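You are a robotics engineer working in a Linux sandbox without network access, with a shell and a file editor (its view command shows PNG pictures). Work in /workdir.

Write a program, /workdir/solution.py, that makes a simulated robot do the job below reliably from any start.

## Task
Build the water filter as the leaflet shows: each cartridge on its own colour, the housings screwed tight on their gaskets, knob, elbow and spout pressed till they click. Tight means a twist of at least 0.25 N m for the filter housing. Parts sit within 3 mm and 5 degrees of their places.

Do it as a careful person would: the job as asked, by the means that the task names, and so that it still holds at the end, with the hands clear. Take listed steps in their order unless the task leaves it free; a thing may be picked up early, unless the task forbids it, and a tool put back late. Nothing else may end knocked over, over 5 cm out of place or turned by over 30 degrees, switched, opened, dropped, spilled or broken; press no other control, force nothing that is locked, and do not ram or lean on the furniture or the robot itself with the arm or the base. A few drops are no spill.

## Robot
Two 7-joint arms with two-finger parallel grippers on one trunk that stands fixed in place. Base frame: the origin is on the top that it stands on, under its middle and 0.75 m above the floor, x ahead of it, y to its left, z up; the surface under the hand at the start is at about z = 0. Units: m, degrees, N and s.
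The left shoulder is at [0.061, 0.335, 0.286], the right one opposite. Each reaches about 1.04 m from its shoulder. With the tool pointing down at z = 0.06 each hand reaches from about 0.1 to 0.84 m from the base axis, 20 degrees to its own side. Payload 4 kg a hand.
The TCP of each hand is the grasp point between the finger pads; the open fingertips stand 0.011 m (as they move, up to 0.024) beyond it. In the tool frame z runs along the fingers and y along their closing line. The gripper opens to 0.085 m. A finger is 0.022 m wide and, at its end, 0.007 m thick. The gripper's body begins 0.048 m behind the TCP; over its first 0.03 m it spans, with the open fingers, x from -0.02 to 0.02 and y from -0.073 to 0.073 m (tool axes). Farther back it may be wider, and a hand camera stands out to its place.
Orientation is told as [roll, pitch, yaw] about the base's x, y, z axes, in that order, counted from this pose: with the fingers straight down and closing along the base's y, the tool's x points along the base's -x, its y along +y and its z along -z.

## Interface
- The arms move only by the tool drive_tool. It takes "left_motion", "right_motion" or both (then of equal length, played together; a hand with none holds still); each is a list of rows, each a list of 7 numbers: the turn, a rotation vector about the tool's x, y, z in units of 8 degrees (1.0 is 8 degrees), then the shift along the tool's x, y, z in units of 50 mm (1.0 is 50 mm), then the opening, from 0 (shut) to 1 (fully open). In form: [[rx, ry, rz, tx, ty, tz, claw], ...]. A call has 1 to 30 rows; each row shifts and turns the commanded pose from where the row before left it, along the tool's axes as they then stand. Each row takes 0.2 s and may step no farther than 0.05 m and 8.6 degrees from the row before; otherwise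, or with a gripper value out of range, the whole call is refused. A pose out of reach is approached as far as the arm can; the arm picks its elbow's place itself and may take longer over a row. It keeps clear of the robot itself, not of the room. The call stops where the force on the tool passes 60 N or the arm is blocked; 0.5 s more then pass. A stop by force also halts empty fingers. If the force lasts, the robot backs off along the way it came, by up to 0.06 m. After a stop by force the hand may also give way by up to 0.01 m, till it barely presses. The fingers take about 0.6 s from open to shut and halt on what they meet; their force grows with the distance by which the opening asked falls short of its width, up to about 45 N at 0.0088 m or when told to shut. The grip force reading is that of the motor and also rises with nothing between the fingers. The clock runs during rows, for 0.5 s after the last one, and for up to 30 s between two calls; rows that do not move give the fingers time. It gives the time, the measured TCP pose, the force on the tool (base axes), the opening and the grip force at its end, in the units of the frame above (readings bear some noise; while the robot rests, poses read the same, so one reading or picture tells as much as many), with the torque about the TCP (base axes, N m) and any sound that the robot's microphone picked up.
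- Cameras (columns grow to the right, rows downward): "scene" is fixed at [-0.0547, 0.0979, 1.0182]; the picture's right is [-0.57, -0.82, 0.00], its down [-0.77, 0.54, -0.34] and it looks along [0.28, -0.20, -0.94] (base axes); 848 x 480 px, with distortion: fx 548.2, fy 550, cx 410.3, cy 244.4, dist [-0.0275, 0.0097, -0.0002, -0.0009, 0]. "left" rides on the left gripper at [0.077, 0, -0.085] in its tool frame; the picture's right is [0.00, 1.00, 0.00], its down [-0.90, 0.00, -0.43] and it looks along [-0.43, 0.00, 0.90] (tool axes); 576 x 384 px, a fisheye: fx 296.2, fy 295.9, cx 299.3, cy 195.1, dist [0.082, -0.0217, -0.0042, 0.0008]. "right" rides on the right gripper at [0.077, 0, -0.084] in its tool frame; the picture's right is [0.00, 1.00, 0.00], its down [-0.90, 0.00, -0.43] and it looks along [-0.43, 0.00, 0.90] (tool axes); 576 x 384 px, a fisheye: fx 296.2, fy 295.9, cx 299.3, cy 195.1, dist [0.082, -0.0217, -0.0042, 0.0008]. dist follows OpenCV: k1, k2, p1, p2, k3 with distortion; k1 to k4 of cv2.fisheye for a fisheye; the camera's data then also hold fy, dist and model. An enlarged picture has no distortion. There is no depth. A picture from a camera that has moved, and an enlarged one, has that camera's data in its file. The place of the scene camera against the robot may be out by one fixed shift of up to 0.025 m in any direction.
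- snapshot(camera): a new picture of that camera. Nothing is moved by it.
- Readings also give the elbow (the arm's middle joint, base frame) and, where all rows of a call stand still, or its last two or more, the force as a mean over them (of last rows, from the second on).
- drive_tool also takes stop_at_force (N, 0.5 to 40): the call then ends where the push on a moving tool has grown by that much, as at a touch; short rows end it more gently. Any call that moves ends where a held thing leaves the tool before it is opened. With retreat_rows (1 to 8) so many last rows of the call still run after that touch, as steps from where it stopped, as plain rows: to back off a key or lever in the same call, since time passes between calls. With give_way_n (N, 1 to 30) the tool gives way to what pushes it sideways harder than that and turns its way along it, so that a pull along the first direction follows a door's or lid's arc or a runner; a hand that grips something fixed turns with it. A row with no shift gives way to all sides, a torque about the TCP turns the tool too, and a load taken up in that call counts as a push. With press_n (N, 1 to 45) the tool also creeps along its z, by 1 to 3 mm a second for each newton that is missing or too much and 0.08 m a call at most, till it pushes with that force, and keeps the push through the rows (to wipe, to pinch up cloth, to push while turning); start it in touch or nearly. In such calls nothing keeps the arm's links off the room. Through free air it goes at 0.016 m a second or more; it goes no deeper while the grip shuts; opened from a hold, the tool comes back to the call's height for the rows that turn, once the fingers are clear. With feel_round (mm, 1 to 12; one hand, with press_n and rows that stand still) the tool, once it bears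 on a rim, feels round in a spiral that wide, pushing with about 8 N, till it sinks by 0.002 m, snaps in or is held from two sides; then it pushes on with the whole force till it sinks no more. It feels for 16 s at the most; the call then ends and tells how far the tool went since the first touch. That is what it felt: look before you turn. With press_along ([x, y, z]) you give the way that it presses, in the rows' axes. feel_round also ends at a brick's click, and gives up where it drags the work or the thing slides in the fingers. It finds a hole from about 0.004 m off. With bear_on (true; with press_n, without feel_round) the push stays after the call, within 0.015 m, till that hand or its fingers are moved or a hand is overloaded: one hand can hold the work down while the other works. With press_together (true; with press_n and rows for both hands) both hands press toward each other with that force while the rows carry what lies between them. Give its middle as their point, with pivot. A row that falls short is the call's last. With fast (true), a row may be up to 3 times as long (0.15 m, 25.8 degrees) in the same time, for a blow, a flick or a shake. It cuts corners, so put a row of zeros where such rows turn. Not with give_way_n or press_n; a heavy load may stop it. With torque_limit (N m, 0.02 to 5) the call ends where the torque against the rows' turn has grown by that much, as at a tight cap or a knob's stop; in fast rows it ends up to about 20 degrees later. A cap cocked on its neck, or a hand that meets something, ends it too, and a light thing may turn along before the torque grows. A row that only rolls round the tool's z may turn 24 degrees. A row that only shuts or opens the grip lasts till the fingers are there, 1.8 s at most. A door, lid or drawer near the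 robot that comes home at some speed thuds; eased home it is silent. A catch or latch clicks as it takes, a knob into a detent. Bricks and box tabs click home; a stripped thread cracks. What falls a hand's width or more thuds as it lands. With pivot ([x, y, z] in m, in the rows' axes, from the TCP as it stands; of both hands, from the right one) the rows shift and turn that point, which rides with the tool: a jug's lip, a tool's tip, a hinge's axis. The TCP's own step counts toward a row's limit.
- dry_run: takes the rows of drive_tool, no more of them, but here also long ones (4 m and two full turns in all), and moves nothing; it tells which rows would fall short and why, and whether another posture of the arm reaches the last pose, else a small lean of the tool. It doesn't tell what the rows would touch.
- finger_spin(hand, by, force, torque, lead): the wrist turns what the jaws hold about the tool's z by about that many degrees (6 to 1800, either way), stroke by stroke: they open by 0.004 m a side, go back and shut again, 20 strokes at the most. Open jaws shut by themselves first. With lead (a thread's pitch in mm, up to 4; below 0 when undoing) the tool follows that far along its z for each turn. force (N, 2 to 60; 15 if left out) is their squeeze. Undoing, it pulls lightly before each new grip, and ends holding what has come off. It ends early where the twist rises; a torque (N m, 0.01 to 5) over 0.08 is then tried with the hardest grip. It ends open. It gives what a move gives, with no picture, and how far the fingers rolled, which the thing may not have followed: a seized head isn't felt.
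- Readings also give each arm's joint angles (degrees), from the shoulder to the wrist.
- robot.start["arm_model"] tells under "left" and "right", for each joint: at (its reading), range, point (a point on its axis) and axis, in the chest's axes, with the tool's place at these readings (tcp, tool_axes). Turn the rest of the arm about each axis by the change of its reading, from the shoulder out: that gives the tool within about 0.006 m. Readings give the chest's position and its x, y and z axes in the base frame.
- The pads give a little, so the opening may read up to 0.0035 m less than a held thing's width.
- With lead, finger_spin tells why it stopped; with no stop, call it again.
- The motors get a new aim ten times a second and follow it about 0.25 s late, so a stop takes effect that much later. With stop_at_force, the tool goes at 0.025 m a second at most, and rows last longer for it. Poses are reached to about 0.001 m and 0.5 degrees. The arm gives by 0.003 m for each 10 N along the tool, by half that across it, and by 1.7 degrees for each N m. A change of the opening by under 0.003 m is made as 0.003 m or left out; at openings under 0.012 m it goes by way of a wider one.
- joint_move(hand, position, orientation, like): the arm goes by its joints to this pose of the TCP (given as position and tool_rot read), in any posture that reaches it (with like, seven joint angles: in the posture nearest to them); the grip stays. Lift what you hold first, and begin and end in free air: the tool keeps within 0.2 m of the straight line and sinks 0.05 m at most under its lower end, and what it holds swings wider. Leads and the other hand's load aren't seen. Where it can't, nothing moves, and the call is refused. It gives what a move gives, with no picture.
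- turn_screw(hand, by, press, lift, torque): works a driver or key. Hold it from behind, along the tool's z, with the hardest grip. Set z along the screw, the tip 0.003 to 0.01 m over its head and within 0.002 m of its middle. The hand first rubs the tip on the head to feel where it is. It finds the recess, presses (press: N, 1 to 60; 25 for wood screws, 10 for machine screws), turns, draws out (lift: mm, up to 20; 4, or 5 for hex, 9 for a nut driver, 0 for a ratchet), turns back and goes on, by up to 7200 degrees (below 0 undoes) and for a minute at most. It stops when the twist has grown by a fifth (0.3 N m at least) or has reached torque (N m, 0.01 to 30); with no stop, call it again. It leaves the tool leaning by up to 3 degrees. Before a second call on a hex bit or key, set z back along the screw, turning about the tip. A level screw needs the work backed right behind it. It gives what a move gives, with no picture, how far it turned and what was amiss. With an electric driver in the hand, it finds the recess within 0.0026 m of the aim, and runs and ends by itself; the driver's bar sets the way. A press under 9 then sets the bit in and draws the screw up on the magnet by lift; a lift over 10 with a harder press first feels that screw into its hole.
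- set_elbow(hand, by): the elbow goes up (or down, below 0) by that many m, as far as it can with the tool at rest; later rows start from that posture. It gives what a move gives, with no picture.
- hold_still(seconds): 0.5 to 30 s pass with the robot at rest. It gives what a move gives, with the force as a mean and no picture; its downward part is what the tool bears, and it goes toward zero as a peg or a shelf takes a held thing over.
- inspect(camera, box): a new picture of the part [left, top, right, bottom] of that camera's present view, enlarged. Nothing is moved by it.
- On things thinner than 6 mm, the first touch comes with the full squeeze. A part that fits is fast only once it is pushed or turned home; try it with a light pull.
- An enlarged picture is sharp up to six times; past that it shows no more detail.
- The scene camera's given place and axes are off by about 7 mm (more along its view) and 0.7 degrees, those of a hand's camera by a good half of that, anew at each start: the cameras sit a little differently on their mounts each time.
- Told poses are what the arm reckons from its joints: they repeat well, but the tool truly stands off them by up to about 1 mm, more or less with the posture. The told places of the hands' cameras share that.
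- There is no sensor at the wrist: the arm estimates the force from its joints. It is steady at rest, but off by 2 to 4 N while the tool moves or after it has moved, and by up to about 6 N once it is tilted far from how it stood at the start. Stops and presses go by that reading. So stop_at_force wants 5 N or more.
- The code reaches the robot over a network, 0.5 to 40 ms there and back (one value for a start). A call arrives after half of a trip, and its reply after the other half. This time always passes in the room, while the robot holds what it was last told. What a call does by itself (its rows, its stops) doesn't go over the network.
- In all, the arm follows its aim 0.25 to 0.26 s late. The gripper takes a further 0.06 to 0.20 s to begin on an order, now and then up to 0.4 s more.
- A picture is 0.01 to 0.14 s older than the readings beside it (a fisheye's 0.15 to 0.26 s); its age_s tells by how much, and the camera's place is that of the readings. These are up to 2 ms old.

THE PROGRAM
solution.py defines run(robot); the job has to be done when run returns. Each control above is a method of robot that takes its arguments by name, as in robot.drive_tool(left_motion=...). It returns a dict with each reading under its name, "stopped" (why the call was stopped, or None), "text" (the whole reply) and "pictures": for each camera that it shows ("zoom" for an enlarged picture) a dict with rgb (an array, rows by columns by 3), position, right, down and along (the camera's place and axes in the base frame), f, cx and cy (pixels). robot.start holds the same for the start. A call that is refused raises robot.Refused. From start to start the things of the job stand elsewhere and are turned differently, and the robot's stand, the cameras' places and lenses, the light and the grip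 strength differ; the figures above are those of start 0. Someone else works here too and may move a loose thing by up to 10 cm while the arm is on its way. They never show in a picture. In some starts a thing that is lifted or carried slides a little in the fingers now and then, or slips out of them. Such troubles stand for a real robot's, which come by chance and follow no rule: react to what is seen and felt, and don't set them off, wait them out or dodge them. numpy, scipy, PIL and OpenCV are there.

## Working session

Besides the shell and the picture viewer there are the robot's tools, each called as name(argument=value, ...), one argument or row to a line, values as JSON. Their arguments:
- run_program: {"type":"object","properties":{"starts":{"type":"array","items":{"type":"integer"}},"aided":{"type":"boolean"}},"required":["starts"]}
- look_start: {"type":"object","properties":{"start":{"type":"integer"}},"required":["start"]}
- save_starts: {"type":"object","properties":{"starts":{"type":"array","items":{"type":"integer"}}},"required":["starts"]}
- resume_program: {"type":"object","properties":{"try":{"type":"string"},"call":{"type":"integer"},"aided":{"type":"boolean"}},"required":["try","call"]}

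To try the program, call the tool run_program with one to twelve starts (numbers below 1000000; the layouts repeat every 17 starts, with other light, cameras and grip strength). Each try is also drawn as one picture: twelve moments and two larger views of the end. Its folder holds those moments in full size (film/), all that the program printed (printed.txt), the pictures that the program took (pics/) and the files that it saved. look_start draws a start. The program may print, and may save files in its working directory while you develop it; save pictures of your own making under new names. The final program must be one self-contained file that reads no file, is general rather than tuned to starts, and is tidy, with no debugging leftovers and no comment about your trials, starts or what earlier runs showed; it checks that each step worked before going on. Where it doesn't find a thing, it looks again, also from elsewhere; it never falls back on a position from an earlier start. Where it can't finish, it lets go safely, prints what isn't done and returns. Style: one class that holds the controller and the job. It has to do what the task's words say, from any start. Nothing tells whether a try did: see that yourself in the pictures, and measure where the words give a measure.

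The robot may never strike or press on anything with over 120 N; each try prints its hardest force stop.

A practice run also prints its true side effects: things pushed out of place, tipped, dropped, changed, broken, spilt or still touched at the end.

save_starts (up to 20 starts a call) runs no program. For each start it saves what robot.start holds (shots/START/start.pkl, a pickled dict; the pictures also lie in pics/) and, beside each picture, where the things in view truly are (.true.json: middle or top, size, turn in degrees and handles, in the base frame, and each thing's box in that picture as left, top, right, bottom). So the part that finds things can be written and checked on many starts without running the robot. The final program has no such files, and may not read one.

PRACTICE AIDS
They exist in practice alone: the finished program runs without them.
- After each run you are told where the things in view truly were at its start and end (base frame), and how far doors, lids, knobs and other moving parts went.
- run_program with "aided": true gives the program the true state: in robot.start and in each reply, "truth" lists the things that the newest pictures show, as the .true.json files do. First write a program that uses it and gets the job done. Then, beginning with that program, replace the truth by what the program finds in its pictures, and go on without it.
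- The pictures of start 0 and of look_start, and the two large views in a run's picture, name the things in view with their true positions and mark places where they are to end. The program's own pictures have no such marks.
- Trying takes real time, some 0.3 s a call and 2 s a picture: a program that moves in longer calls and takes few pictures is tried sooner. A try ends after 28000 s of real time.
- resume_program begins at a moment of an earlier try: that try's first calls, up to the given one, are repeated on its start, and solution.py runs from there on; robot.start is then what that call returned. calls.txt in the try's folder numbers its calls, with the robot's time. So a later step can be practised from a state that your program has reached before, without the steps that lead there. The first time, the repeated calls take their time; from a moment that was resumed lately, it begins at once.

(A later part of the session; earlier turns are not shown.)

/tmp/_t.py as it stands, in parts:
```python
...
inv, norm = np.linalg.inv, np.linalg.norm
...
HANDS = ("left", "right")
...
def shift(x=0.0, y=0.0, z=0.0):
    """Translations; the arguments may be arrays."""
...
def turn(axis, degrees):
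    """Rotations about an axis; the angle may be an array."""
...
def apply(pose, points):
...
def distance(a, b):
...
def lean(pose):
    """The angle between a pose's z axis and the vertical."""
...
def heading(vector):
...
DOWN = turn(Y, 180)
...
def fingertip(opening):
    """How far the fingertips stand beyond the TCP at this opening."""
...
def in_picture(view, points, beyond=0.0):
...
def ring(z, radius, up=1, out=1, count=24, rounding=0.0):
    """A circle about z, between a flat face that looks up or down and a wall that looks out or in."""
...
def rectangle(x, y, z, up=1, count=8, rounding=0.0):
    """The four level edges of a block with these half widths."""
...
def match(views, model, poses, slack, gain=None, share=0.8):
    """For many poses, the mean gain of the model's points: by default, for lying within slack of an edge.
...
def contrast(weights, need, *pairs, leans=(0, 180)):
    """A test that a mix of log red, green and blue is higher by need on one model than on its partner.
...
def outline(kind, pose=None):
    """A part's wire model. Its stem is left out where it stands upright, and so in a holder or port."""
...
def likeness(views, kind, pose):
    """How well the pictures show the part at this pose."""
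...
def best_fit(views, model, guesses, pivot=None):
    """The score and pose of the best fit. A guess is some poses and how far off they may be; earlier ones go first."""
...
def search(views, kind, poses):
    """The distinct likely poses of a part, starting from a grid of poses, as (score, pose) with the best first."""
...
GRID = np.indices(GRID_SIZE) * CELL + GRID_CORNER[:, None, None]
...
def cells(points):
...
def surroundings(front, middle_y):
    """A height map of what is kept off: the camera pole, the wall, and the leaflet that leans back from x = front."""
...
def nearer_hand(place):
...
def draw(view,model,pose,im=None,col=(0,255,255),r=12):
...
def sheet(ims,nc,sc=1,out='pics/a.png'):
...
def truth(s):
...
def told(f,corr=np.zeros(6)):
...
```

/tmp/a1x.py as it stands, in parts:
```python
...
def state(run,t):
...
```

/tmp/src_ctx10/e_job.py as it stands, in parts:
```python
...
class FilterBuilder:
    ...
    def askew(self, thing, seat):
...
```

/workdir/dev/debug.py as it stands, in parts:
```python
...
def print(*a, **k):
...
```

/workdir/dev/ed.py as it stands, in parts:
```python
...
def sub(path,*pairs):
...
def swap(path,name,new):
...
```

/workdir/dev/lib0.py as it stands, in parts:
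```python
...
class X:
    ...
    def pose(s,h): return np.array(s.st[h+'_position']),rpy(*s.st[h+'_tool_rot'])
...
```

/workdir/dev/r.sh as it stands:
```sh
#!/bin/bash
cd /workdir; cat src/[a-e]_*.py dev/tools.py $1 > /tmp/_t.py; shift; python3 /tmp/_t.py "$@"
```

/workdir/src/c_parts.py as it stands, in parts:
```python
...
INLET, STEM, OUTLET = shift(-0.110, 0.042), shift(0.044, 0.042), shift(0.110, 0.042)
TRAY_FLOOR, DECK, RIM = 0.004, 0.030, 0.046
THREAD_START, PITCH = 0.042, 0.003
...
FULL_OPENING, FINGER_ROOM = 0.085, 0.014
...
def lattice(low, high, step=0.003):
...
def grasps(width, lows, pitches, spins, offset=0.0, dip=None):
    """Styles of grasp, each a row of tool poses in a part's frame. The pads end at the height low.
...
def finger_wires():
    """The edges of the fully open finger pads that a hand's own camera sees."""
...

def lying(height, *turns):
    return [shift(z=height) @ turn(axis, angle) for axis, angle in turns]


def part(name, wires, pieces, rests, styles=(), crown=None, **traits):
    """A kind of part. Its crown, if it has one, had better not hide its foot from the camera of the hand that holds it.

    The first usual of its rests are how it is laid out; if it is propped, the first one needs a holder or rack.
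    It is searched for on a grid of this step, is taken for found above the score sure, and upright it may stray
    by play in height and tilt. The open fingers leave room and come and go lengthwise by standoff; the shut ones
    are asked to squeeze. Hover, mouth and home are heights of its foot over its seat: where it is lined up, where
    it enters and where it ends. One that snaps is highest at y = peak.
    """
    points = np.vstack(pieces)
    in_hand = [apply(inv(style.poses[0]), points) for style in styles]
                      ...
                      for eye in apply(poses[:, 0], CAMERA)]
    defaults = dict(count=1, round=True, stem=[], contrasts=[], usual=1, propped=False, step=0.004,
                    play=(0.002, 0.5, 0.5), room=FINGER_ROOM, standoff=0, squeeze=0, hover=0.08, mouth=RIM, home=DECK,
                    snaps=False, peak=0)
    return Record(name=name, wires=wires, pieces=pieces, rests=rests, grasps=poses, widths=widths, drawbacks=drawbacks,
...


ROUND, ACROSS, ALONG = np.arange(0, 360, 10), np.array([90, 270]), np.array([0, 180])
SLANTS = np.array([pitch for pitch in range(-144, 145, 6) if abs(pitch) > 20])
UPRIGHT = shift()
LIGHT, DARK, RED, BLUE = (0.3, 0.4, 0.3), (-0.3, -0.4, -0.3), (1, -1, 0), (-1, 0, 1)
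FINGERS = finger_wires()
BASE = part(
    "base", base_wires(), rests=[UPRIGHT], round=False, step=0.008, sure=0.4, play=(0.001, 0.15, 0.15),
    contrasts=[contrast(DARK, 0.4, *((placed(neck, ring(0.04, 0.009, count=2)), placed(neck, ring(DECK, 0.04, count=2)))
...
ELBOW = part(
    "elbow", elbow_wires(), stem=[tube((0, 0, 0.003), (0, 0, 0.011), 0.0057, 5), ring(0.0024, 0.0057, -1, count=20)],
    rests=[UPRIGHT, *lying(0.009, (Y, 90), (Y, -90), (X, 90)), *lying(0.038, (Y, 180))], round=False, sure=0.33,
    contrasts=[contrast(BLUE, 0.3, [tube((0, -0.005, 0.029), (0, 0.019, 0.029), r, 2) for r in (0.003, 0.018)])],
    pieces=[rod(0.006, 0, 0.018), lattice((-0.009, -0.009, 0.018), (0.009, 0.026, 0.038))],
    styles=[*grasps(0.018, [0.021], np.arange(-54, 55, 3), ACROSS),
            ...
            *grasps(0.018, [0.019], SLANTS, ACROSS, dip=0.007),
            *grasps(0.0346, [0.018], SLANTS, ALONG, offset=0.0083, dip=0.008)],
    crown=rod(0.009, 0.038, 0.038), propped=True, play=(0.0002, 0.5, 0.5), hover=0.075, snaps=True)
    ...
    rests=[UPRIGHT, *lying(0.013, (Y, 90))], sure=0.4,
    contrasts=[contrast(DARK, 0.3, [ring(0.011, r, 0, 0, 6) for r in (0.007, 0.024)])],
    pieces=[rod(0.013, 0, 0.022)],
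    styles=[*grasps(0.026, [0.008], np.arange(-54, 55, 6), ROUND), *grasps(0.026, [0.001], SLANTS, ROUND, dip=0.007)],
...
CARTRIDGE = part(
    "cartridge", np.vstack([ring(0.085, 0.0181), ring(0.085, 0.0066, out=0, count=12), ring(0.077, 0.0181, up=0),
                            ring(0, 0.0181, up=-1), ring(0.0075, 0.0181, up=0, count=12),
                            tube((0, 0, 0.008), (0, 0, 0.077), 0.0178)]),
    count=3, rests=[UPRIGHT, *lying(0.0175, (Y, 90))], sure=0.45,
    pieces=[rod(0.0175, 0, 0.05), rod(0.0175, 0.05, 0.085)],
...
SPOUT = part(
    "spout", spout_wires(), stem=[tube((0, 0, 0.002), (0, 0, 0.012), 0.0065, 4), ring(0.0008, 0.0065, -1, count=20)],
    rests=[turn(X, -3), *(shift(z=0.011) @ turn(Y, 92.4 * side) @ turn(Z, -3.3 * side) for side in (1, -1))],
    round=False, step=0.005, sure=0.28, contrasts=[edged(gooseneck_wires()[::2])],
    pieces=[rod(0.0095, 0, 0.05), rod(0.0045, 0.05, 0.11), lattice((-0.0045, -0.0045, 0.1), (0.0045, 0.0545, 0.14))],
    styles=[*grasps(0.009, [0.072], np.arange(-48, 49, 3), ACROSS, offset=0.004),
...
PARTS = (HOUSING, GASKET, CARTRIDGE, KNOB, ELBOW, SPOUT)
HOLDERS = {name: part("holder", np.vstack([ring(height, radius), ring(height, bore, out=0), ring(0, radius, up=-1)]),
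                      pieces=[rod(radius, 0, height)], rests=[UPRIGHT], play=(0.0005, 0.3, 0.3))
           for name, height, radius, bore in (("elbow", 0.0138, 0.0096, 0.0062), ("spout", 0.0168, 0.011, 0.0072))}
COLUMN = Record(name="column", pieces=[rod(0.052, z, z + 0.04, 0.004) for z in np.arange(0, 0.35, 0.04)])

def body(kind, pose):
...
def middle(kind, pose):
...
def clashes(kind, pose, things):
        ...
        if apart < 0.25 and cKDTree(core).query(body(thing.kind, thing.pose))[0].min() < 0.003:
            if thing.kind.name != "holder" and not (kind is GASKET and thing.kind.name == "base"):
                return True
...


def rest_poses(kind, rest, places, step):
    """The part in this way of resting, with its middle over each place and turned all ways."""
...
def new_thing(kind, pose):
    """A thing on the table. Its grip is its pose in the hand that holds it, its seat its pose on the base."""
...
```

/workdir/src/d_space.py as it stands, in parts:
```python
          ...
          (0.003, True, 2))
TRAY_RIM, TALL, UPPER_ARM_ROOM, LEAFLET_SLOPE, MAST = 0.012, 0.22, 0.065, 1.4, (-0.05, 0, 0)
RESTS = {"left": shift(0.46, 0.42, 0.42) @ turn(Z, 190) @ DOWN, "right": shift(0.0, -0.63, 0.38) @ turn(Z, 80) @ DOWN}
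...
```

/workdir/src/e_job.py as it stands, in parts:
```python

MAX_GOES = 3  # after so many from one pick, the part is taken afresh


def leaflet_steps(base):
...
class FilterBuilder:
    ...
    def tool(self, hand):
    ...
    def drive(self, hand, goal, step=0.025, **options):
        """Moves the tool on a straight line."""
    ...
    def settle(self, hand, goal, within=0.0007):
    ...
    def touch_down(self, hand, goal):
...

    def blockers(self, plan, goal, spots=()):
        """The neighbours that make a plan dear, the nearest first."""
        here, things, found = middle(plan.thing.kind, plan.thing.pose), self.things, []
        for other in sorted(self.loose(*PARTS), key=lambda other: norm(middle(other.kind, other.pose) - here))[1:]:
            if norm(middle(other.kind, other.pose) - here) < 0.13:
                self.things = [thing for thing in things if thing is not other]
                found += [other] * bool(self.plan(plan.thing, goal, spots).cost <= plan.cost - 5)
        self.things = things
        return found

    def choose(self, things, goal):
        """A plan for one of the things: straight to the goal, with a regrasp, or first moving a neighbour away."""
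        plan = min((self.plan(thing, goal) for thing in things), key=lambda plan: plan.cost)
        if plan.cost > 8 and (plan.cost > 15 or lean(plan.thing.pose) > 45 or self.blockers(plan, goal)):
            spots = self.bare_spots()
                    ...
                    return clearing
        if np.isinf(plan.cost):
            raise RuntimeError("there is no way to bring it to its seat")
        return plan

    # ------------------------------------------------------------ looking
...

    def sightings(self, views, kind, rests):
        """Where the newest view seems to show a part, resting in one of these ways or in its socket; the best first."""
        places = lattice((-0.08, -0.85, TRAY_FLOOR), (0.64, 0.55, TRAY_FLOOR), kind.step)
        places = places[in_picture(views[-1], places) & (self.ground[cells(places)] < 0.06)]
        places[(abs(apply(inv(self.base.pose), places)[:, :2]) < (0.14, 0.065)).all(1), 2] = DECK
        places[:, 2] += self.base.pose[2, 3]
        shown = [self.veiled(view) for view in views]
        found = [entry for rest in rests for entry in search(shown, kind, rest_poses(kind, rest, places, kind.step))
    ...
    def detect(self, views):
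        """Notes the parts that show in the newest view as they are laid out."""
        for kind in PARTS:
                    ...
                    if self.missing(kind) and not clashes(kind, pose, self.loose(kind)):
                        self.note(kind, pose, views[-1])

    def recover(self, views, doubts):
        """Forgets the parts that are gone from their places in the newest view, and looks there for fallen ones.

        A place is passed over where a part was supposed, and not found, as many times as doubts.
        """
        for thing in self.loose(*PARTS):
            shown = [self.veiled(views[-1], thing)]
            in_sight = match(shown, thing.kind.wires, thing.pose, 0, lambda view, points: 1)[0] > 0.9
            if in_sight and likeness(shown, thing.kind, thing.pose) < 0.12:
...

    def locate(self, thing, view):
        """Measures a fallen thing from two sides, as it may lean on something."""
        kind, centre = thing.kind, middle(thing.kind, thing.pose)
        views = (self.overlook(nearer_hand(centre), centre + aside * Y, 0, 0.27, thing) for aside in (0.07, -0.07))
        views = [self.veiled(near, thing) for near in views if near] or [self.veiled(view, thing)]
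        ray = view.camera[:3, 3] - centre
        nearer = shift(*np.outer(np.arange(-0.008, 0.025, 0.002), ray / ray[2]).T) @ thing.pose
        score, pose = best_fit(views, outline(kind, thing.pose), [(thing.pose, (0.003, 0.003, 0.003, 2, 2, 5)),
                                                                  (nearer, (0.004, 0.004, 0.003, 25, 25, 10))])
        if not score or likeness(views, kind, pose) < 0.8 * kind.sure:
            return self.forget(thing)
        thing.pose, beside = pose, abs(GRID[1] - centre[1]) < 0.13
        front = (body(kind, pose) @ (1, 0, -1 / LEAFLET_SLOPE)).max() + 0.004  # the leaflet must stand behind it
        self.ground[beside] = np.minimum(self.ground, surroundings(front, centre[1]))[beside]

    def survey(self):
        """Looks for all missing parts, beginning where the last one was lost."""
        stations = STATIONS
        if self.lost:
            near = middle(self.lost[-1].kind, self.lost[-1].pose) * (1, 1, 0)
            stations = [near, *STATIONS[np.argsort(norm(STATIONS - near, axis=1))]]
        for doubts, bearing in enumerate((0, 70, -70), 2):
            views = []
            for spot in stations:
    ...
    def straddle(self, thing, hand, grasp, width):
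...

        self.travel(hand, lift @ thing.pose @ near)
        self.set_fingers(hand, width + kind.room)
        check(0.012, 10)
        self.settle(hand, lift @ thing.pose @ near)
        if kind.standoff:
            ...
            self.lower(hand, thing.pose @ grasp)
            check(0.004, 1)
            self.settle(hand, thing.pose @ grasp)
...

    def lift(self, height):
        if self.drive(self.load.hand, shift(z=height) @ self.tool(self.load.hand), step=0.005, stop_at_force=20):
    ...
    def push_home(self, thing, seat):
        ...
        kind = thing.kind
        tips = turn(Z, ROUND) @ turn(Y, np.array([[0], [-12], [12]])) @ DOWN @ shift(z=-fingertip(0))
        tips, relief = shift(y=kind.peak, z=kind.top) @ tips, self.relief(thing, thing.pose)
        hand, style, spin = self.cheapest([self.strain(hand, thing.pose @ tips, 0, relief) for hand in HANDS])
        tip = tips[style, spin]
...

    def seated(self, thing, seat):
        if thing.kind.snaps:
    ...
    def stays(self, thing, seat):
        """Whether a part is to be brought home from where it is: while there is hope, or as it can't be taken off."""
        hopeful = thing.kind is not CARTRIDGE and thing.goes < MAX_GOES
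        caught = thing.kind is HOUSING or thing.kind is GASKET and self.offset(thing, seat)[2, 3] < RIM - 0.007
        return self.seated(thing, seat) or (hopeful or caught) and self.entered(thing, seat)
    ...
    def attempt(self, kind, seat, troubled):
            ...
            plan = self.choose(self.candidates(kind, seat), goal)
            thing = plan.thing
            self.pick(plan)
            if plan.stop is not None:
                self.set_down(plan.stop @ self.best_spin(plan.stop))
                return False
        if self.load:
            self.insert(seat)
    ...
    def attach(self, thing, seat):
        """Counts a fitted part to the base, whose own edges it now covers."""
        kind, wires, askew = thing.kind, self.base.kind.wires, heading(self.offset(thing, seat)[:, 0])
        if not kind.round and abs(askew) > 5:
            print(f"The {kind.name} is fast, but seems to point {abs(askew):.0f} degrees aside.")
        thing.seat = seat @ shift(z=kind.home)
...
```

View /workdir/pics/a.png

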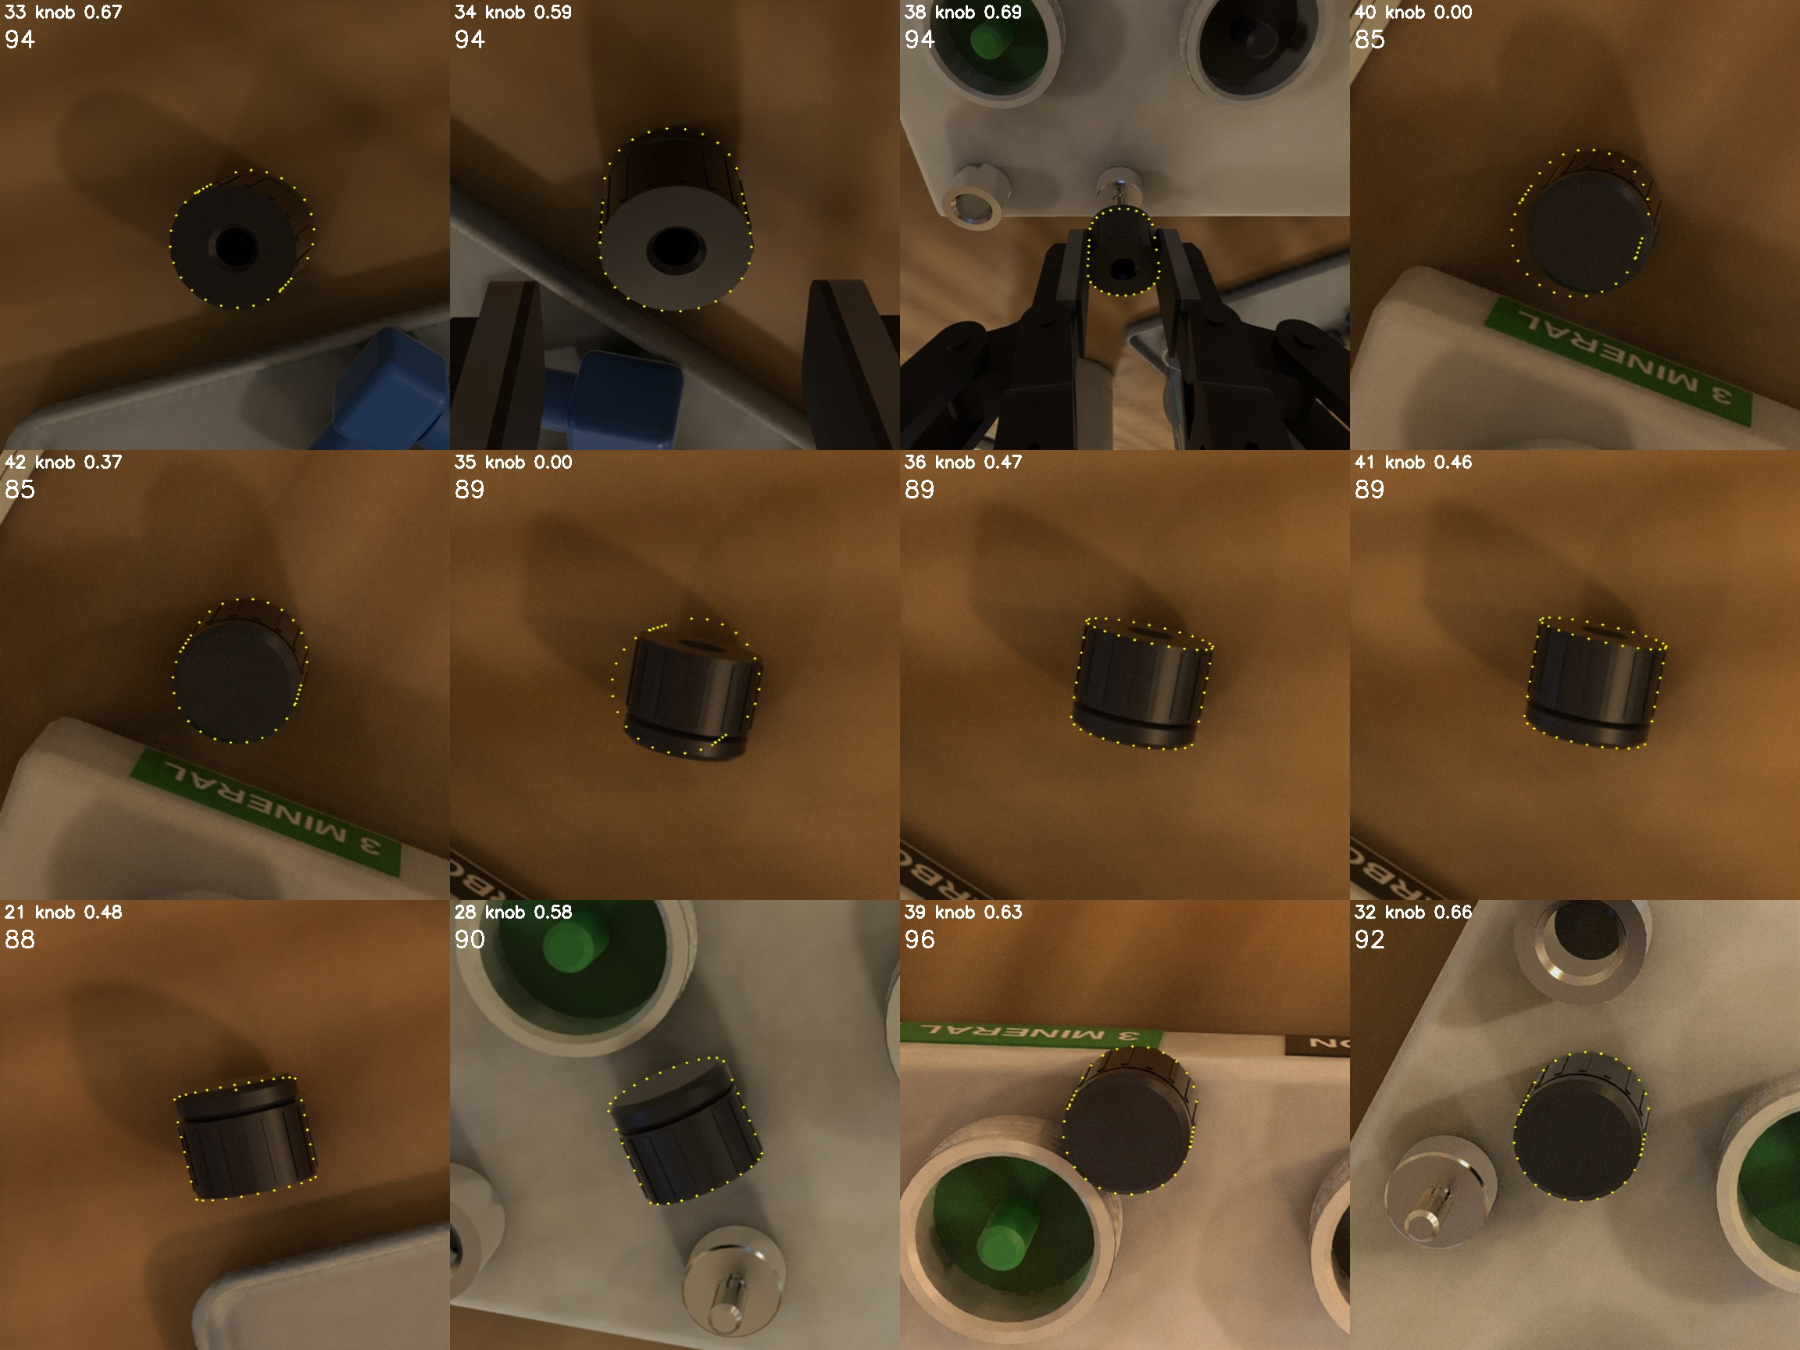

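```bash
cd /workdir; cp -r src /tmp/src_ctx12a; cat dev/ed.py; cat > /tmp/e.py <<'E'
import sys; sys.path.insert(0,'/workdir/dev')
from ed import *
C,J='/workdir/src/c_parts.py','/workdir/src/e_job.py'
# --- parts
sub(C,'''def lying(height''','''def end_grasps(length, spins, dip):
    """Styles of grasp with a finger on either end of a fallen part; the pads reach past its axis by dip."""
    poses = shift(z=length / 2) @ turn(Z, spins[:, None]) @ turn(X, 90) @ shift(z=fingertip(length) - dip) @ DOWN
    return [Record(width=length, poses=row, drawback=2) for row in poses]


def lying(height''')
sub(C,'''            *grasps(0.0346, [0.018], SLANTS, ALONG, offset=0.0083, dip=0.008)],''','''            *grasps(0.0346, [0.018], SLANTS, ALONG, offset=0.0083, dip=0.008), *end_grasps(0.038, 0.007)],''')
sub(C,'''def end_grasps(length, spins, dip):
    """Styles of grasp with a finger on either end of a fallen part; the pads reach past its axis by dip."""
    poses = shift(z=length / 2) @ turn(Z, spins[:, None]) @ turn(X, 90) @ shift(z=fingertip(length) - dip) @ DOWN
    return [Record(width=length, poses=row, drawback=2) for row in poses]
''','''def end_grasps(length, dip):
    """Styles of grasp with a finger on either end of a fallen part; the fingertips reach past its axis by dip."""
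    poses = [shift(z=length / 2) @ turn(Z, spin) @ turn(X, side) @ shift(z=dip - fingertip(length))
             for spin, side in product(ROUND, (90, -90))]
    return [Record(width=length, poses=pose[None], drawback=2) for pose in poses]
''')
sub(C,'''    contrasts=[contrast(DARK, 0.3, [ring(0.011, r, 0, 0, 6) for r in (0.007, 0.024)])],
''','''    contrasts=[contrast((-1.2, 0, 0.2), 0.3, [ring(0.011, r, 0, 0, 6) for r in (0.007, 0.024)])],
    marks=np.vstack([ring(0, 0.0045, -1, 0, 12), ring(0.0172, 0.0128, up=0)]),
''')
sub(C,'''    It is searched for on a grid of this step, is taken for found above the score sure, and upright it may stray
    by play in height and tilt. The open fingers leave room and come and go lengthwise by standoff; the shut ones
    are asked to squeeze. Hover, mouth and home are heights of its foot over its seat: where it is lined up, where
    it enters and where it ends. One that snaps is highest at y = peak.
''','''    It is searched for on a grid of this step, is taken for found above the score sure, and upright it may stray
    by play in height and tilt. Marks are the edges that tell its ends apart, if its outline doesn't.
    The open fingers leave room and come and go lengthwise by standoff; the shut ones are asked to squeeze.
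    Hover, mouth and home are heights of its foot over its seat: where it is lined up, where it enters and where
    it ends. One that snaps is highest at y = peak.
''')
sub(C,'''defaults = dict(count=1, round=True, stem=[], contrasts=[], usual=1, propped=False, step=0.004,
                    play=(0.002, 0.5, 0.5), room=FINGER_ROOM, standoff=0, squeeze=0, hover=0.08, mouth=RIM, home=DECK,
                    snaps=False, peak=0)''','''defaults = dict(count=1, round=True, stem=[], contrasts=[], marks=None, usual=1, propped=False, step=0.004,
                    play=(0.002, 0.5, 0.5), room=FINGER_ROOM, standoff=0, squeeze=0, hover=0.08, mouth=RIM, home=DECK,
                    snaps=False, peak=0)''')
sub(C,'''COLUMN = Record(''','''TRAY = part(
    "tray", rectangle(0.0985, 0.1285, TRAY_RIM - 0.0015, 1, 16, 0.0015), count=2, rests=[UPRIGHT], round=False,
    step=0.008, sure=0.45, play=(0.001, 0.1, 0.1),
    pieces=[apply(turn(Z, 90 * k), lattice((a - 0.004, -b, TRAY_FLOOR), (a, b, TRAY_RIM), 0.002)[::3])
            for k, (a, b) in enumerate(2 * [(0.1, 0.13), (0.13, 0.1)])])
COLUMN = Record(''')
sub(C,'TRAY_FLOOR, DECK, RIM = 0.004, 0.030, 0.046','TRAY_FLOOR, TRAY_RIM, DECK, RIM = 0.004, 0.012, 0.030, 0.046')
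sub('/workdir/src/d_space.py','TRAY_RIM, TALL, UPPER_ARM_ROOM, LEAFLET_SLOPE, MAST = 0.012, 0.22,','TALL, UPPER_ARM_ROOM, LEAFLET_SLOPE, MAST = 0.22,')
sub(C,'''if thing.kind.name != "holder" and not''','''if thing.kind.name not in ("holder", "tray") and not''')
E
python3 /tmp/e.py
cat > /tmp/a3.py <<'E'
import time
# tray search in the first survey views of several runs
for run in sys.argv[1:]:
    R='/workdir/runs/'+run
    F=sorted(glob.glob(f'{R}/pics/*_zoom.png'),key=lambda f:int(os.path.basename(f).split('_')[0]))
    ims=[]; T=truth(int(run.split('start')[1])%17); out=[]
    for i in (10,11,12):
        v=told(F[i]); t0=time.time()
        places=lattice((-0.08,-0.85,0),(0.64,0.55,0),TRAY.step); places=places[in_picture(v,places)]
        f=search([v],TRAY,rest_poses(TRAY,UPRIGHT,places,TRAY.step))
        s,p=f[0]; other=max([a for a,q in f if distance(p,q)>.02],default=0)
        out.append('%.2f/%.2f (%.3f %.3f %.0f) %.1fs'%(s,other,p[0,3],p[1,3],heading(p[:,0]),time.time()-t0))
        ims.append(draw(v,TRAY.wires,p))
    print(run,out,[(np.round(o['centre'][:2],3).tolist(),round(o['yaw'])) for o in T if 'tray' in o['name']])
sheet(ims,3)
E
dev/r.sh /tmp/a3.py 037_start{85,88,89,90,91,92,93,94,96} 033_start{68,69,72,73,75}
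```

```text
import re,sys
def sub(path,*pairs):
    s=open(path).read()
    for a,b in zip(pairs[::2],pairs[1::2]):
        assert s.count(a)==1,(s.count(a),a)
        s=s.replace(a,b)
    open(path,'w').write(s)
def swap(path,name,new):
    s=open(path).read(); m=re.search(r'^( *)def %s\(.*?(?=^\1def |^ *# ------|^def |^[A-Z]|\Z)'%name,s,re.S|re.M); assert m,name
    tail=re.search(r'\n+\Z',m.group(0)).group(0)
    open(path,'w').write(s[:m.start()]+(new.strip('\n')+tail if new else '')+s[m.end():])
037_start85 ['0.47/0.34 (0.311 -0.363 0) 2.6s', '0.49/0.48 (0.311 -0.760 0) 2.4s', '0.55/0.37 (0.298 0.257 -179) 2.5s'] [([0.305, -0.355], 180), ([0.298, 0.258], 1)]
037_start88 ['0.52/0.26 (0.308 -0.459 -180) 2.5s', '0.48/0.35 (0.304 -0.465 0) 2.4s', '0.66/0.32 (0.308 0.157 -180) 2.5s'] [([0.305, -0.455], 180)]
037_start89 ['0.46/0.37 (0.304 -0.502 0) 2.5s', '0.54/0.34 (0.302 -0.500 0) 2.4s', '0.47/0.28 (0.310 0.102 -0) 2.6s'] [([0.305, -0.505], 180), ([0.305, 0.105], 0)]
037_start90 ['0.54/0.31 (0.315 -0.445 -176) 2.6s', '0.42/0.39 (0.320 -0.456 -176) 2.4s', '0.63/0.37 (0.305 0.158 180) 2.6s'] [([0.311, -0.448], -176)]
037_start91 ['0.59/0.33 (0.255 -0.500 -180) 2.5s', '0.55/0.37 (0.255 -0.499 0) 2.4s', '0.51/0.31 (0.248 0.110 176) 2.5s'] [([0.248, 0.11], -4)]
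037_start92 ['0.56/0.41 (0.306 -0.449 -1) 2.5s', '0.46/0.39 (0.307 -0.453 179) 2.5s', '0.62/0.37 (0.300 0.158 179) 2.6s'] [([0.306, -0.451], 179)]
037_start93 ['0.54/0.39 (0.258 -0.499 0) 2.5s', '0.54/0.43 (0.262 -0.501 -180) 2.4s', '0.56/0.32 (0.250 0.102 3) 2.5s'] [([0.256, -0.5], -179), ([0.248, 0.102], 3)]
037_start94 ['0.46/0.30 (0.258 -0.411 0) 2.6s', '0.38/0.38 (0.319 -0.773 -89) 2.6s', '0.46/0.27 (0.257 0.205 0) 2.5s'] [([0.255, -0.405], 180)]
037_start96 ['0.46/0.35 (0.259 -0.500 0) 2.5s', '0.57/0.37 (0.258 -0.506 -180) 2.5s', '0.51/0.32 (0.245 0.115 -175) 2.3s'] [([0.255, -0.505], 180)]
033_start68 ['0.46/0.36 (0.311 -0.353 180) 2.6s', '0.50/0.49 (0.344 -0.721 90) 2.5s', '0.49/0.37 (0.295 0.261 -179) 2.5s'] [([0.305, -0.355], 180), ([0.298, 0.258], 1)]
033_start69 ['0.47/0.44 (0.248 -0.499 -1) 2.5s', '0.51/0.36 (0.250 -0.499 179) 2.4s', '0.52/0.33 (0.251 0.118 179) 2.4s'] [([0.255, -0.505], 180)]
033_start72 ['0.53/0.37 (0.312 -0.507 0) 2.5s', '0.45/0.34 (0.307 -0.505 0) 2.4s', '0.59/0.31 (0.299 0.107 180) 2.2s'] [([0.305, -0.505], 180), ([0.305, 0.105], 0)]
033_start73 ['0.44/0.26 (0.306 -0.449 4) 2.3s', '0.45/0.38 (0.311 -0.449 4) 2.2s', '0.63/0.34 (0.303 0.156 -0) 2.2s'] [([0.311, -0.448], -176)]
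033_start75 ['0.50/0.36 (0.311 -0.453 179) 2.3s', '0.47/0.42 (0.310 -0.456 -1) 2.2s', '0.63/0.34 (0.294 0.160 -1) 2.3s'] [([0.306, -0.451], 179)]
```

```bash
cd /workdir; cat > /tmp/e.py <<'E'
import sys; sys.path.insert(0,'/workdir/dev')
from ed import *
C,J='/workdir/src/c_parts.py','/workdir/src/e_job.py'
sub(C,'''    "tray", rectangle(0.0985, 0.1285, TRAY_RIM - 0.0015, 1, 16, 0.0015), count=2, rests=[UPRIGHT], round=False,
    step=0.008, sure=0.45, play=(0.001, 0.1, 0.1),
    pieces=[apply(turn(Z, 90 * k), lattice((a - 0.004, -b, TRAY_FLOOR), (a, b, TRAY_RIM), 0.002)[::3])
''','''    "tray", rectangle(0.0985, 0.1285, TRAY_RIM - 0.0015, 1, 16, 0.0015), count=2, rests=[shift(z=-TRAY_FLOOR)],
    round=False, step=0.008, sure=0.35, play=(0.0005, 0.1, 0.1),
    pieces=[apply(turn(Z, 90 * k), lattice((a - 0.003, -b, TRAY_RIM - 0.003), (a, b, TRAY_RIM)))
''')
swap(J,'plan','''
    def stops(self, thing, spots):
        """Where a thing may be put down to be taken another way, with the bother of it: a spot, or its holder."""
        kind, heights, fallen = thing.kind, self.relief(thing)[2], lean(thing.pose) > 45
        for rest in kind.rests[kind.propped:]:
            for pose in rest_poses(kind, rest, np.reshape(spots, (-1, 3)), np.inf):
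                if heights[cells(body(kind, pose))].max() < 0:
                    yield pose, 1 if lean(rest) == 0 else 2.5 if fallen else 9
        if kind.stem and fallen and len(spots):
            for holder, spin in product(self.loose(HOLDERS[kind.name]), ROUND[::3]):
                yield holder.pose @ turn(Z, spin), 4

    def plan(self, thing, goal, spots=()):
        """The cheapest grasp that takes a thing to the goal, if given, and by way of a stop, if spots are given.

        Failing that, a stop in the open will do, and the more upright the better.
        """
        kind, take = thing.kind, self.grasp_costs(thing, thing.pose)
        put = np.inf if goal is None else self.grasp_costs(thing, goal).min(-1, keepdims=True)
        costs, stop = take + put, None
        for pose, bother in self.stops(thing, spots):
            if costs.min() > take.min() + bother:
                there = self.grasp_costs(thing, pose).min(-1, keepdims=True)
                onward = 0 if goal is None else min((there + put).min(), DETOUR + lean(pose) / 9)
                if (take + there).min() + onward + bother < costs.min():
                    costs, stop = take + there + onward + bother, pose
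        hand, style, spin = np.unravel_index(costs.argmin(), costs.shape)
        return Record(cost=costs.min(), thing=thing, stop=stop, hand=HANDS[hand], width=kind.widths[style],
                      grasp=kind.grasps[style, spin])
''')
swap(J,'blockers','''
    def blockers(self, plan, goal, spots=()):
        """The neighbours that make a plan dear, singly or else together; the nearest first."""
        def gap(other):
            return norm(middle(other.kind, other.pose) - middle(plan.thing.kind, plan.thing.pose))

        def in_the_way(*others):
            things, self.things = self.things, [thing for thing in self.things if id(thing) not in map(id, others)]
            cost, self.things = self.plan(plan.thing, goal, spots).cost, things
            return cost < plan.cost - 5

        near = [other for other in sorted(self.loose(*PARTS), key=gap)[1:] if gap(other) < 0.13]
        return list(filter(in_the_way, near)) or (near if plan.cost > DETOUR and in_the_way(*near) else [])
''')
sub(J,'''        if np.isinf(plan.cost):
            raise RuntimeError("there is no way to bring it to its seat")
        return plan
''','''        return plan
''')
sub(J,'''MAX_GOES = 3  # after so many from one pick, the part is taken afresh
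''','''MAX_GOES = 3  # after so many from one pick, the part is taken afresh
DETOUR = 40  # the cost of a stop that doesn't lead straight on to the seat
''')
sub(J,'''                        self.note(kind, pose, views[-1])

''','''                        self.note(kind, pose, views[-1])
        middles = np.reshape([middle(thing.kind, thing.pose) for thing in self.loose(*PARTS)], (-1, 3))
        for pose in self.sightings(views, TRAY, TRAY.rests) if self.missing(TRAY) else ():
            laden = (abs(apply(inv(pose), middles)[:, :2]) < (0.1, 0.13)).all(1).sum() > 2
            if laden and all(distance(tray.pose, pose) > 0.19 for tray in self.loose(TRAY)):
                self.things.append(new_thing(TRAY, pose))

''')
sub(J,'"""Notes the parts that show in the newest view as they are laid out."""','"""Notes the parts that show in the newest view as they are laid out, and the trays under them."""')
sub(J,'''        for thing in self.loose(*PARTS):
            shown = [self.veiled(views[-1], thing)]
''','''        for tray in self.loose(TRAY):
            if in_picture(views[-1], tray.pose[:3, 3], -0.2):
                self.follow(tray, views[-1])
        for thing in self.loose(*PARTS):
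            shown = [self.veiled(views[-1], thing)]
''')
swap(J,'locate','''
    def locate(self, thing, view):
        """Measures a fallen thing from two sides, as it may lie otherwise than it seemed, or lean on something."""
        kind, centre = thing.kind, middle(thing.kind, thing.pose)
        views = (self.overlook(nearer_hand(centre), centre + aside * Y, 0, 0.27, thing) for aside in (0.07, -0.07))
        views = [self.veiled(near, thing) for near in views if near] or [self.veiled(view, thing)]
        ray = view.camera[:3, 3] - centre
        nearer = shift(*np.outer(np.arange(-0.008, 0.025, 0.002), ray / ray[2]).T)
        places = self.places(centre - 0.02, centre + 0.02, kind.step)
        starts = [thing.pose] + [pose for rest in kind.rests[kind.propped:]
                                 for _, pose in search(views, kind, rest_poses(kind, rest, places, kind.step))[:1]]
        fits = (best_fit(views, outline(kind, start), [(start, (0.003, 0.003, 0.003, 2, 2, 5)),
                                                       (nearer @ start, (0.004, 0.004, 0.003, 25, 25, 10))])
                for start in starts)
        poses = [pose for score, pose in fits if score and body(kind, pose)[:, 2].min() > -0.004]
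        scores = [likeness(views, kind, pose) for pose in poses]
        if max(scores, default=0) < 0.8 * kind.sure:
            return self.forget(thing)
        thing.pose = right_way_up(views, kind, poses[np.argmax(scores)])
        front = (body(kind, thing.pose) @ (1, 0, -1 / LEAFLET_SLOPE)).max() + 0.004  # the leaflet stands behind it
        beside = abs(GRID[1] - centre[1]) < 0.13
        self.ground[beside] = np.minimum(self.ground, surroundings(front, centre[1]))[beside]
''')
sub(J,'''    def sightings(self, views, kind, rests):''','''    def places(self, low, high, step):
        """A grid of places between two corners on which a part may rest: on a tray or the table, or on the base."""
        places = lattice((*low[:2], TRAY_FLOOR), (*high[:2], TRAY_FLOOR), step)
        places[(abs(apply(inv(self.base.pose), places)[:, :2]) < (0.14, 0.065)).all(1), 2] = DECK
        return places + self.base.pose[2, 3] * Z

    def sightings(self, views, kind, rests):''')
sub(J,'''        places = lattice((-0.08, -0.85, TRAY_FLOOR), (0.64, 0.55, TRAY_FLOOR), kind.step)
        places = places[in_picture(views[-1], places) & (self.ground[cells(places)] < 0.06)]
        places[(abs(apply(inv(self.base.pose), places)[:, :2]) < (0.14, 0.065)).all(1), 2] = DECK
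        places[:, 2] += self.base.pose[2, 3]
''','''        places = self.places((-0.08, -0.85), (0.64, 0.55), kind.step)
        places = places[in_picture(views[-1], places) & (self.ground[cells(places)] < 0.06)]
''')
sub(C,'''def rest_poses(''','''def right_way_up(views, kind, pose):
    """The pose, or the same with the part's ends swapped if its marks show better so."""
    poses = pose @ np.array([UPRIGHT, shift(z=kind.top) @ DOWN])
    return pose if kind.marks is None else poses[(match(views, kind.marks, poses, 0.0007) + (0.1, 0)).argmax()]


def rest_poses(''')
# spout heading
sub(J,'''        self.travel(hand, lift @ thing.pose @ near)
        self.set_fingers(hand, width + kind.room)
        check(0.012, 10)
''','''        spin = 10
        if kind is SPOUT and lean(thing.pose) < 30:  # its heading shows best from high over its back
            view = self.overlook(hand, apply(thing.pose, -0.035 * Y), 0, 0.34, thing)
            spin = 0.1 if view and self.follow(thing, view) else spin
        self.travel(hand, lift @ thing.pose @ near)
        self.set_fingers(hand, width + kind.room)
        check(0.012, spin)
''','check(0.004, 1)','check(0.004, spin / 10)')
sub(J,'''    def lift(self, height):''','''    def drag(self, thing):
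        """Draws a thing that can't be grasped toward the open, with the shut fingertips resting on its top."""
        points, relief = body(thing.kind, thing.pose), self.relief(thing)
        top = points[points[:, 2] > points[:, 2].max() - 0.003].mean(0)
        tips, ways = shift(*top) @ FINGERTIPS, shift(*0.035 * turn(Z, ROUND[::3])[:, :3, 0].T)
        swept = apply(shift(*np.linspace(0.3, 1, 4)[:, None] * ways[:, None, :3, 3].T.swapaxes(1, 0)), points[::5])
        crowding = sum((heights[cells(swept)] > swept[..., 2]).mean((0, 2)) for heights in relief)
        ease = [min(self.grasp_costs(thing, way @ thing.pose).min(), DETOUR) for way in ways] + 100 * crowding
        hand, way, *style = self.cheapest([[self.strain(hand, np.array([tips, way @ tips]), 0, relief).sum(0) + cost
                                            for way, cost in zip(ways, ease)] for hand in HANDS])
        tip = tips[tuple(style)]
        self.travel(hand, shift(z=0.03) @ tip)
        self.set_fingers(hand, 0)
        self.settle(hand, shift(z=0.008) @ tip)
        self.touch_down(hand, shift(z=-0.004) @ tip)
        self.rise(hand, max(self.state[hand + "_contact_force"][2] - 5, 0) / 3000)
        self.drive(hand, ways[way] @ self.tool(hand), step=0.004, stop_at_force=10)
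        self.rise(hand, 0.03)
        thing.pose = ways[way] @ thing.pose
        self.forget(thing)

    def lift(self, height):''')
sub(J,'''        swept = apply(shift(*np.linspace(0.3, 1, 4)[:, None] * ways[:, None, :3, 3].T.swapaxes(1, 0)), points[::5])
        crowding = sum((heights[cells(swept)] > swept[..., 2]).mean((0, 2)) for heights in relief)
''','''        swept = np.linspace(points[None], apply(ways, points), 4)
        crowding = sum((heights[cells(swept)] > swept[..., 2]).mean((0, 2)) for heights in relief)
''')
sub(J,'''        tips = turn(Z, ROUND) @ turn(Y, np.array([[0], [-12], [12]])) @ DOWN @ shift(z=-fingertip(0))
        tips, relief = shift(y=kind.peak, z=kind.top) @ tips, self.relief(thing, thing.pose)
''','''        tips, relief = shift(y=kind.peak, z=kind.top) @ FINGERTIPS, self.relief(thing, thing.pose)
''')
sub(C,'''FINGERS = finger_wires()
''','''FINGERS = finger_wires()
FINGERTIPS = turn(Z, ROUND) @ turn(Y, np.array([[0], [-12], [12]])) @ DOWN @ shift(z=-fingertip(0))  # shut, on a point
''')
sub(J,'''            thing = plan.thing
            self.pick(plan)
''','''            thing = plan.thing
            if np.isinf(plan.cost):
                self.drag(thing)
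                return False
            self.pick(plan)
''')
sub(J,'''        hopeful = thing.kind is not CARTRIDGE and thing.goes < MAX_GOES
''','''        hopeful = thing.kind is not CARTRIDGE and thing.goes < MAX_GOES and self.askew(thing, seat) < 3
''','''    def seated(self, thing, seat):''','''    def askew(self, thing, seat):
        return 0 if thing.kind.round else abs(heading(self.offset(thing, seat)[:, 0]))

    def seated(self, thing, seat):''','''heading(self.offset(thing, seat)[:, 0])
        if not kind.round and abs(askew) > 5:
            print(f"The {kind.name} is fast, but seems to point {abs(askew):.0f} degrees aside.")''','''self.askew(thing, seat)
        if askew > 5:
            print(f"The {kind.name} is fast, but seems to point {askew:.0f} degrees aside.")''')
E
python3 /tmp/e.py; cat > /tmp/a1.py <<'E'
import contextlib,time
for run,t0,tray in (('038_start85',700,(.305,-.355)),('038_start89',520,(.305,-.505)),('038_start92',240,(.306,-.451)),('038_start94',340,(.255,-.405)),('038_start95',170,(.305,-.455)),('038_start95',250,(.305,-.455))):
    with contextlib.redirect_stdout(io.StringIO()): J=state(run,t0)
    if not J.loose(ELBOW): continue
    t=J.loose(ELBOW)[0]; J.things.append(new_thing(TRAY,shift(*tray)))
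    goal=J.base.pose@INLET@shift(z=ELBOW.home)
    spots=[np.array(s) for s in [[0.16, -0.24, 0.0], [0.47, -0.5, 0.0], [0.44, -0.62, 0.0], [0.5, 0.19, 0.0]]]
    J.bare_spots=lambda: spots; t1=time.time()
    p=J.choose([t],goal); print(run,middle(t.kind,t.pose),p.thing.kind.name,'%.1f'%p.cost,p.hand,p.width,round(180-lean(p.thing.pose@p.grasp)),None if p.stop is None else (p.stop[:3,3],lean(p.stop)),'%.1fs'%(time.time()-t1))
E
cat dev/sim.py /tmp/a1.py > /tmp/a1x.py; time dev/r.sh /tmp/a1x.py
```

```text
038_start85 [ 0.3052 -0.2473  0.0122] elbow 96.2 right 0.0346 53 (array([ 0.4326, -0.6394,  0.009 ], dtype=float32), np.float32(90.0)) 20.0s
038_start89 [ 0.2685 -0.3596  0.0094] elbow inf left 0.018 89 None 0.8s
038_start92 [ 0.4922 -0.0437  0.0091] elbow inf left 0.018 90 None 0.9s
038_start94 [ 0.3287 -0.3635  0.0125] elbow inf left 0.018 70 None 0.8s
real	0m23.250s
user	0m45.465s
sys	0m0.168s
```

```bash
cd /workdir; cat > /tmp/a1.py <<'E'
import contextlib,time
class Stop(Exception): pass
for run,t0,tray in (('038_start85',700,(.305,-.355)),('038_start89',520,(.305,-.505)),('038_start92',240,(.306,-.451)),('038_start94',340,(.255,-.405)),('038_start95',300,(.305,-.455))):
    with contextlib.redirect_stdout(io.StringIO()): J=state(run,t0)
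    if not J.loose(ELBOW): print('none'); continue
    t=J.loose(ELBOW)[0]; J.things.append(new_thing(TRAY,shift(*tray)))
    goal=J.base.pose@INLET@shift(z=ELBOW.home)
    spots=[np.array(s) for s in [[0.16, -0.24, 0.0], [0.47, -0.5, 0.0], [0.44, -0.62, 0.0], [0.5, 0.19, 0.0]]]
    ch=J.cheapest
    def cheap(c):
        r=ch(c); print('  drag',r,np.min(c)); return r
    J.cheapest=cheap; J.follow=lambda *a: True
    J.state['left_contact_force']=J.state['right_contact_force']=[0,0,0]
    for k in range(3):
        print(run,middle(t.kind,t.pose),'take %.1f'%J.grasp_costs(t,t.pose).min(), 'plan %.1f'%J.plan(t,goal,spots).cost); t1=time.time()
        try: J.drag(t); J.things.append(t)
        except RuntimeError as e: print('  ',e); break
E
cat dev/sim.py /tmp/a1.py > /tmp/a1x.py; time dev/r.sh /tmp/a1x.py
```

```text
038_start85 [ 0.3052 -0.2473  0.0122] take 35.1 plan 96.2
  drag ('left', np.int64(9), np.int64(2), np.int64(11)) 58.92677819598385
038_start85 [ 0.3052 -0.2823  0.0122] take 2.6 plan 14.2
  drag ('left', np.int64(7), np.int64(2), np.int64(9)) 3.0249211762663415
038_start85 [ 0.2749 -0.2998  0.0122] take 2.6 plan 57.7
  drag ('left', np.int64(1), np.int64(2), np.int64(9)) 3.0724820267200084
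038_start89 [ 0.2685 -0.3596  0.0094] take inf plan inf
  drag ('left', np.int64(5), np.int64(2), np.int64(13)) 187.84603928634357
038_start89 [ 0.2382 -0.3421  0.0094] take inf plan inf
  drag ('left', np.int64(4), np.int64(2), np.int64(5)) 174.47533246630206
038_start89 [ 0.2207 -0.3118  0.0094] take inf plan inf
  drag ('left', np.int64(9), np.int64(2), np.int64(8)) 117.29761193728818
038_start92 [ 0.4922 -0.0437  0.0091] take inf plan inf
  drag ('right', np.int64(4), np.int64(0), np.int64(21)) 116.73139483715278
038_start92 [ 0.4747 -0.0134  0.0091] take 5.3 plan 21.4
  drag ('right', np.int64(4), np.int64(0), np.int64(19)) 61.73208013975357
038_start92 [0.4572 0.0169 0.0091] take 2.7 plan 13.7
  drag ('right', np.int64(4), np.int64(2), np.int64(24)) 9.901983214528832
038_start94 [ 0.3287 -0.3635  0.0125] take inf plan inf
  drag ('right', np.int64(4), np.int64(1), np.int64(18)) 116.38977425429775
038_start94 [ 0.3112 -0.3332  0.0125] take 6.0 plan 44.3
  drag ('right', np.int64(6), np.int64(1), np.int64(18)) 45.534043995437536
038_start94 [ 0.2762 -0.3332  0.0125] take 6.4 plan 61.8
  drag ('right', np.int64(1), np.int64(1), np.int64(18)) 29.074910232868547
none
real	1m32.194s
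user	2m58.644s
sys	0m0.455s
```

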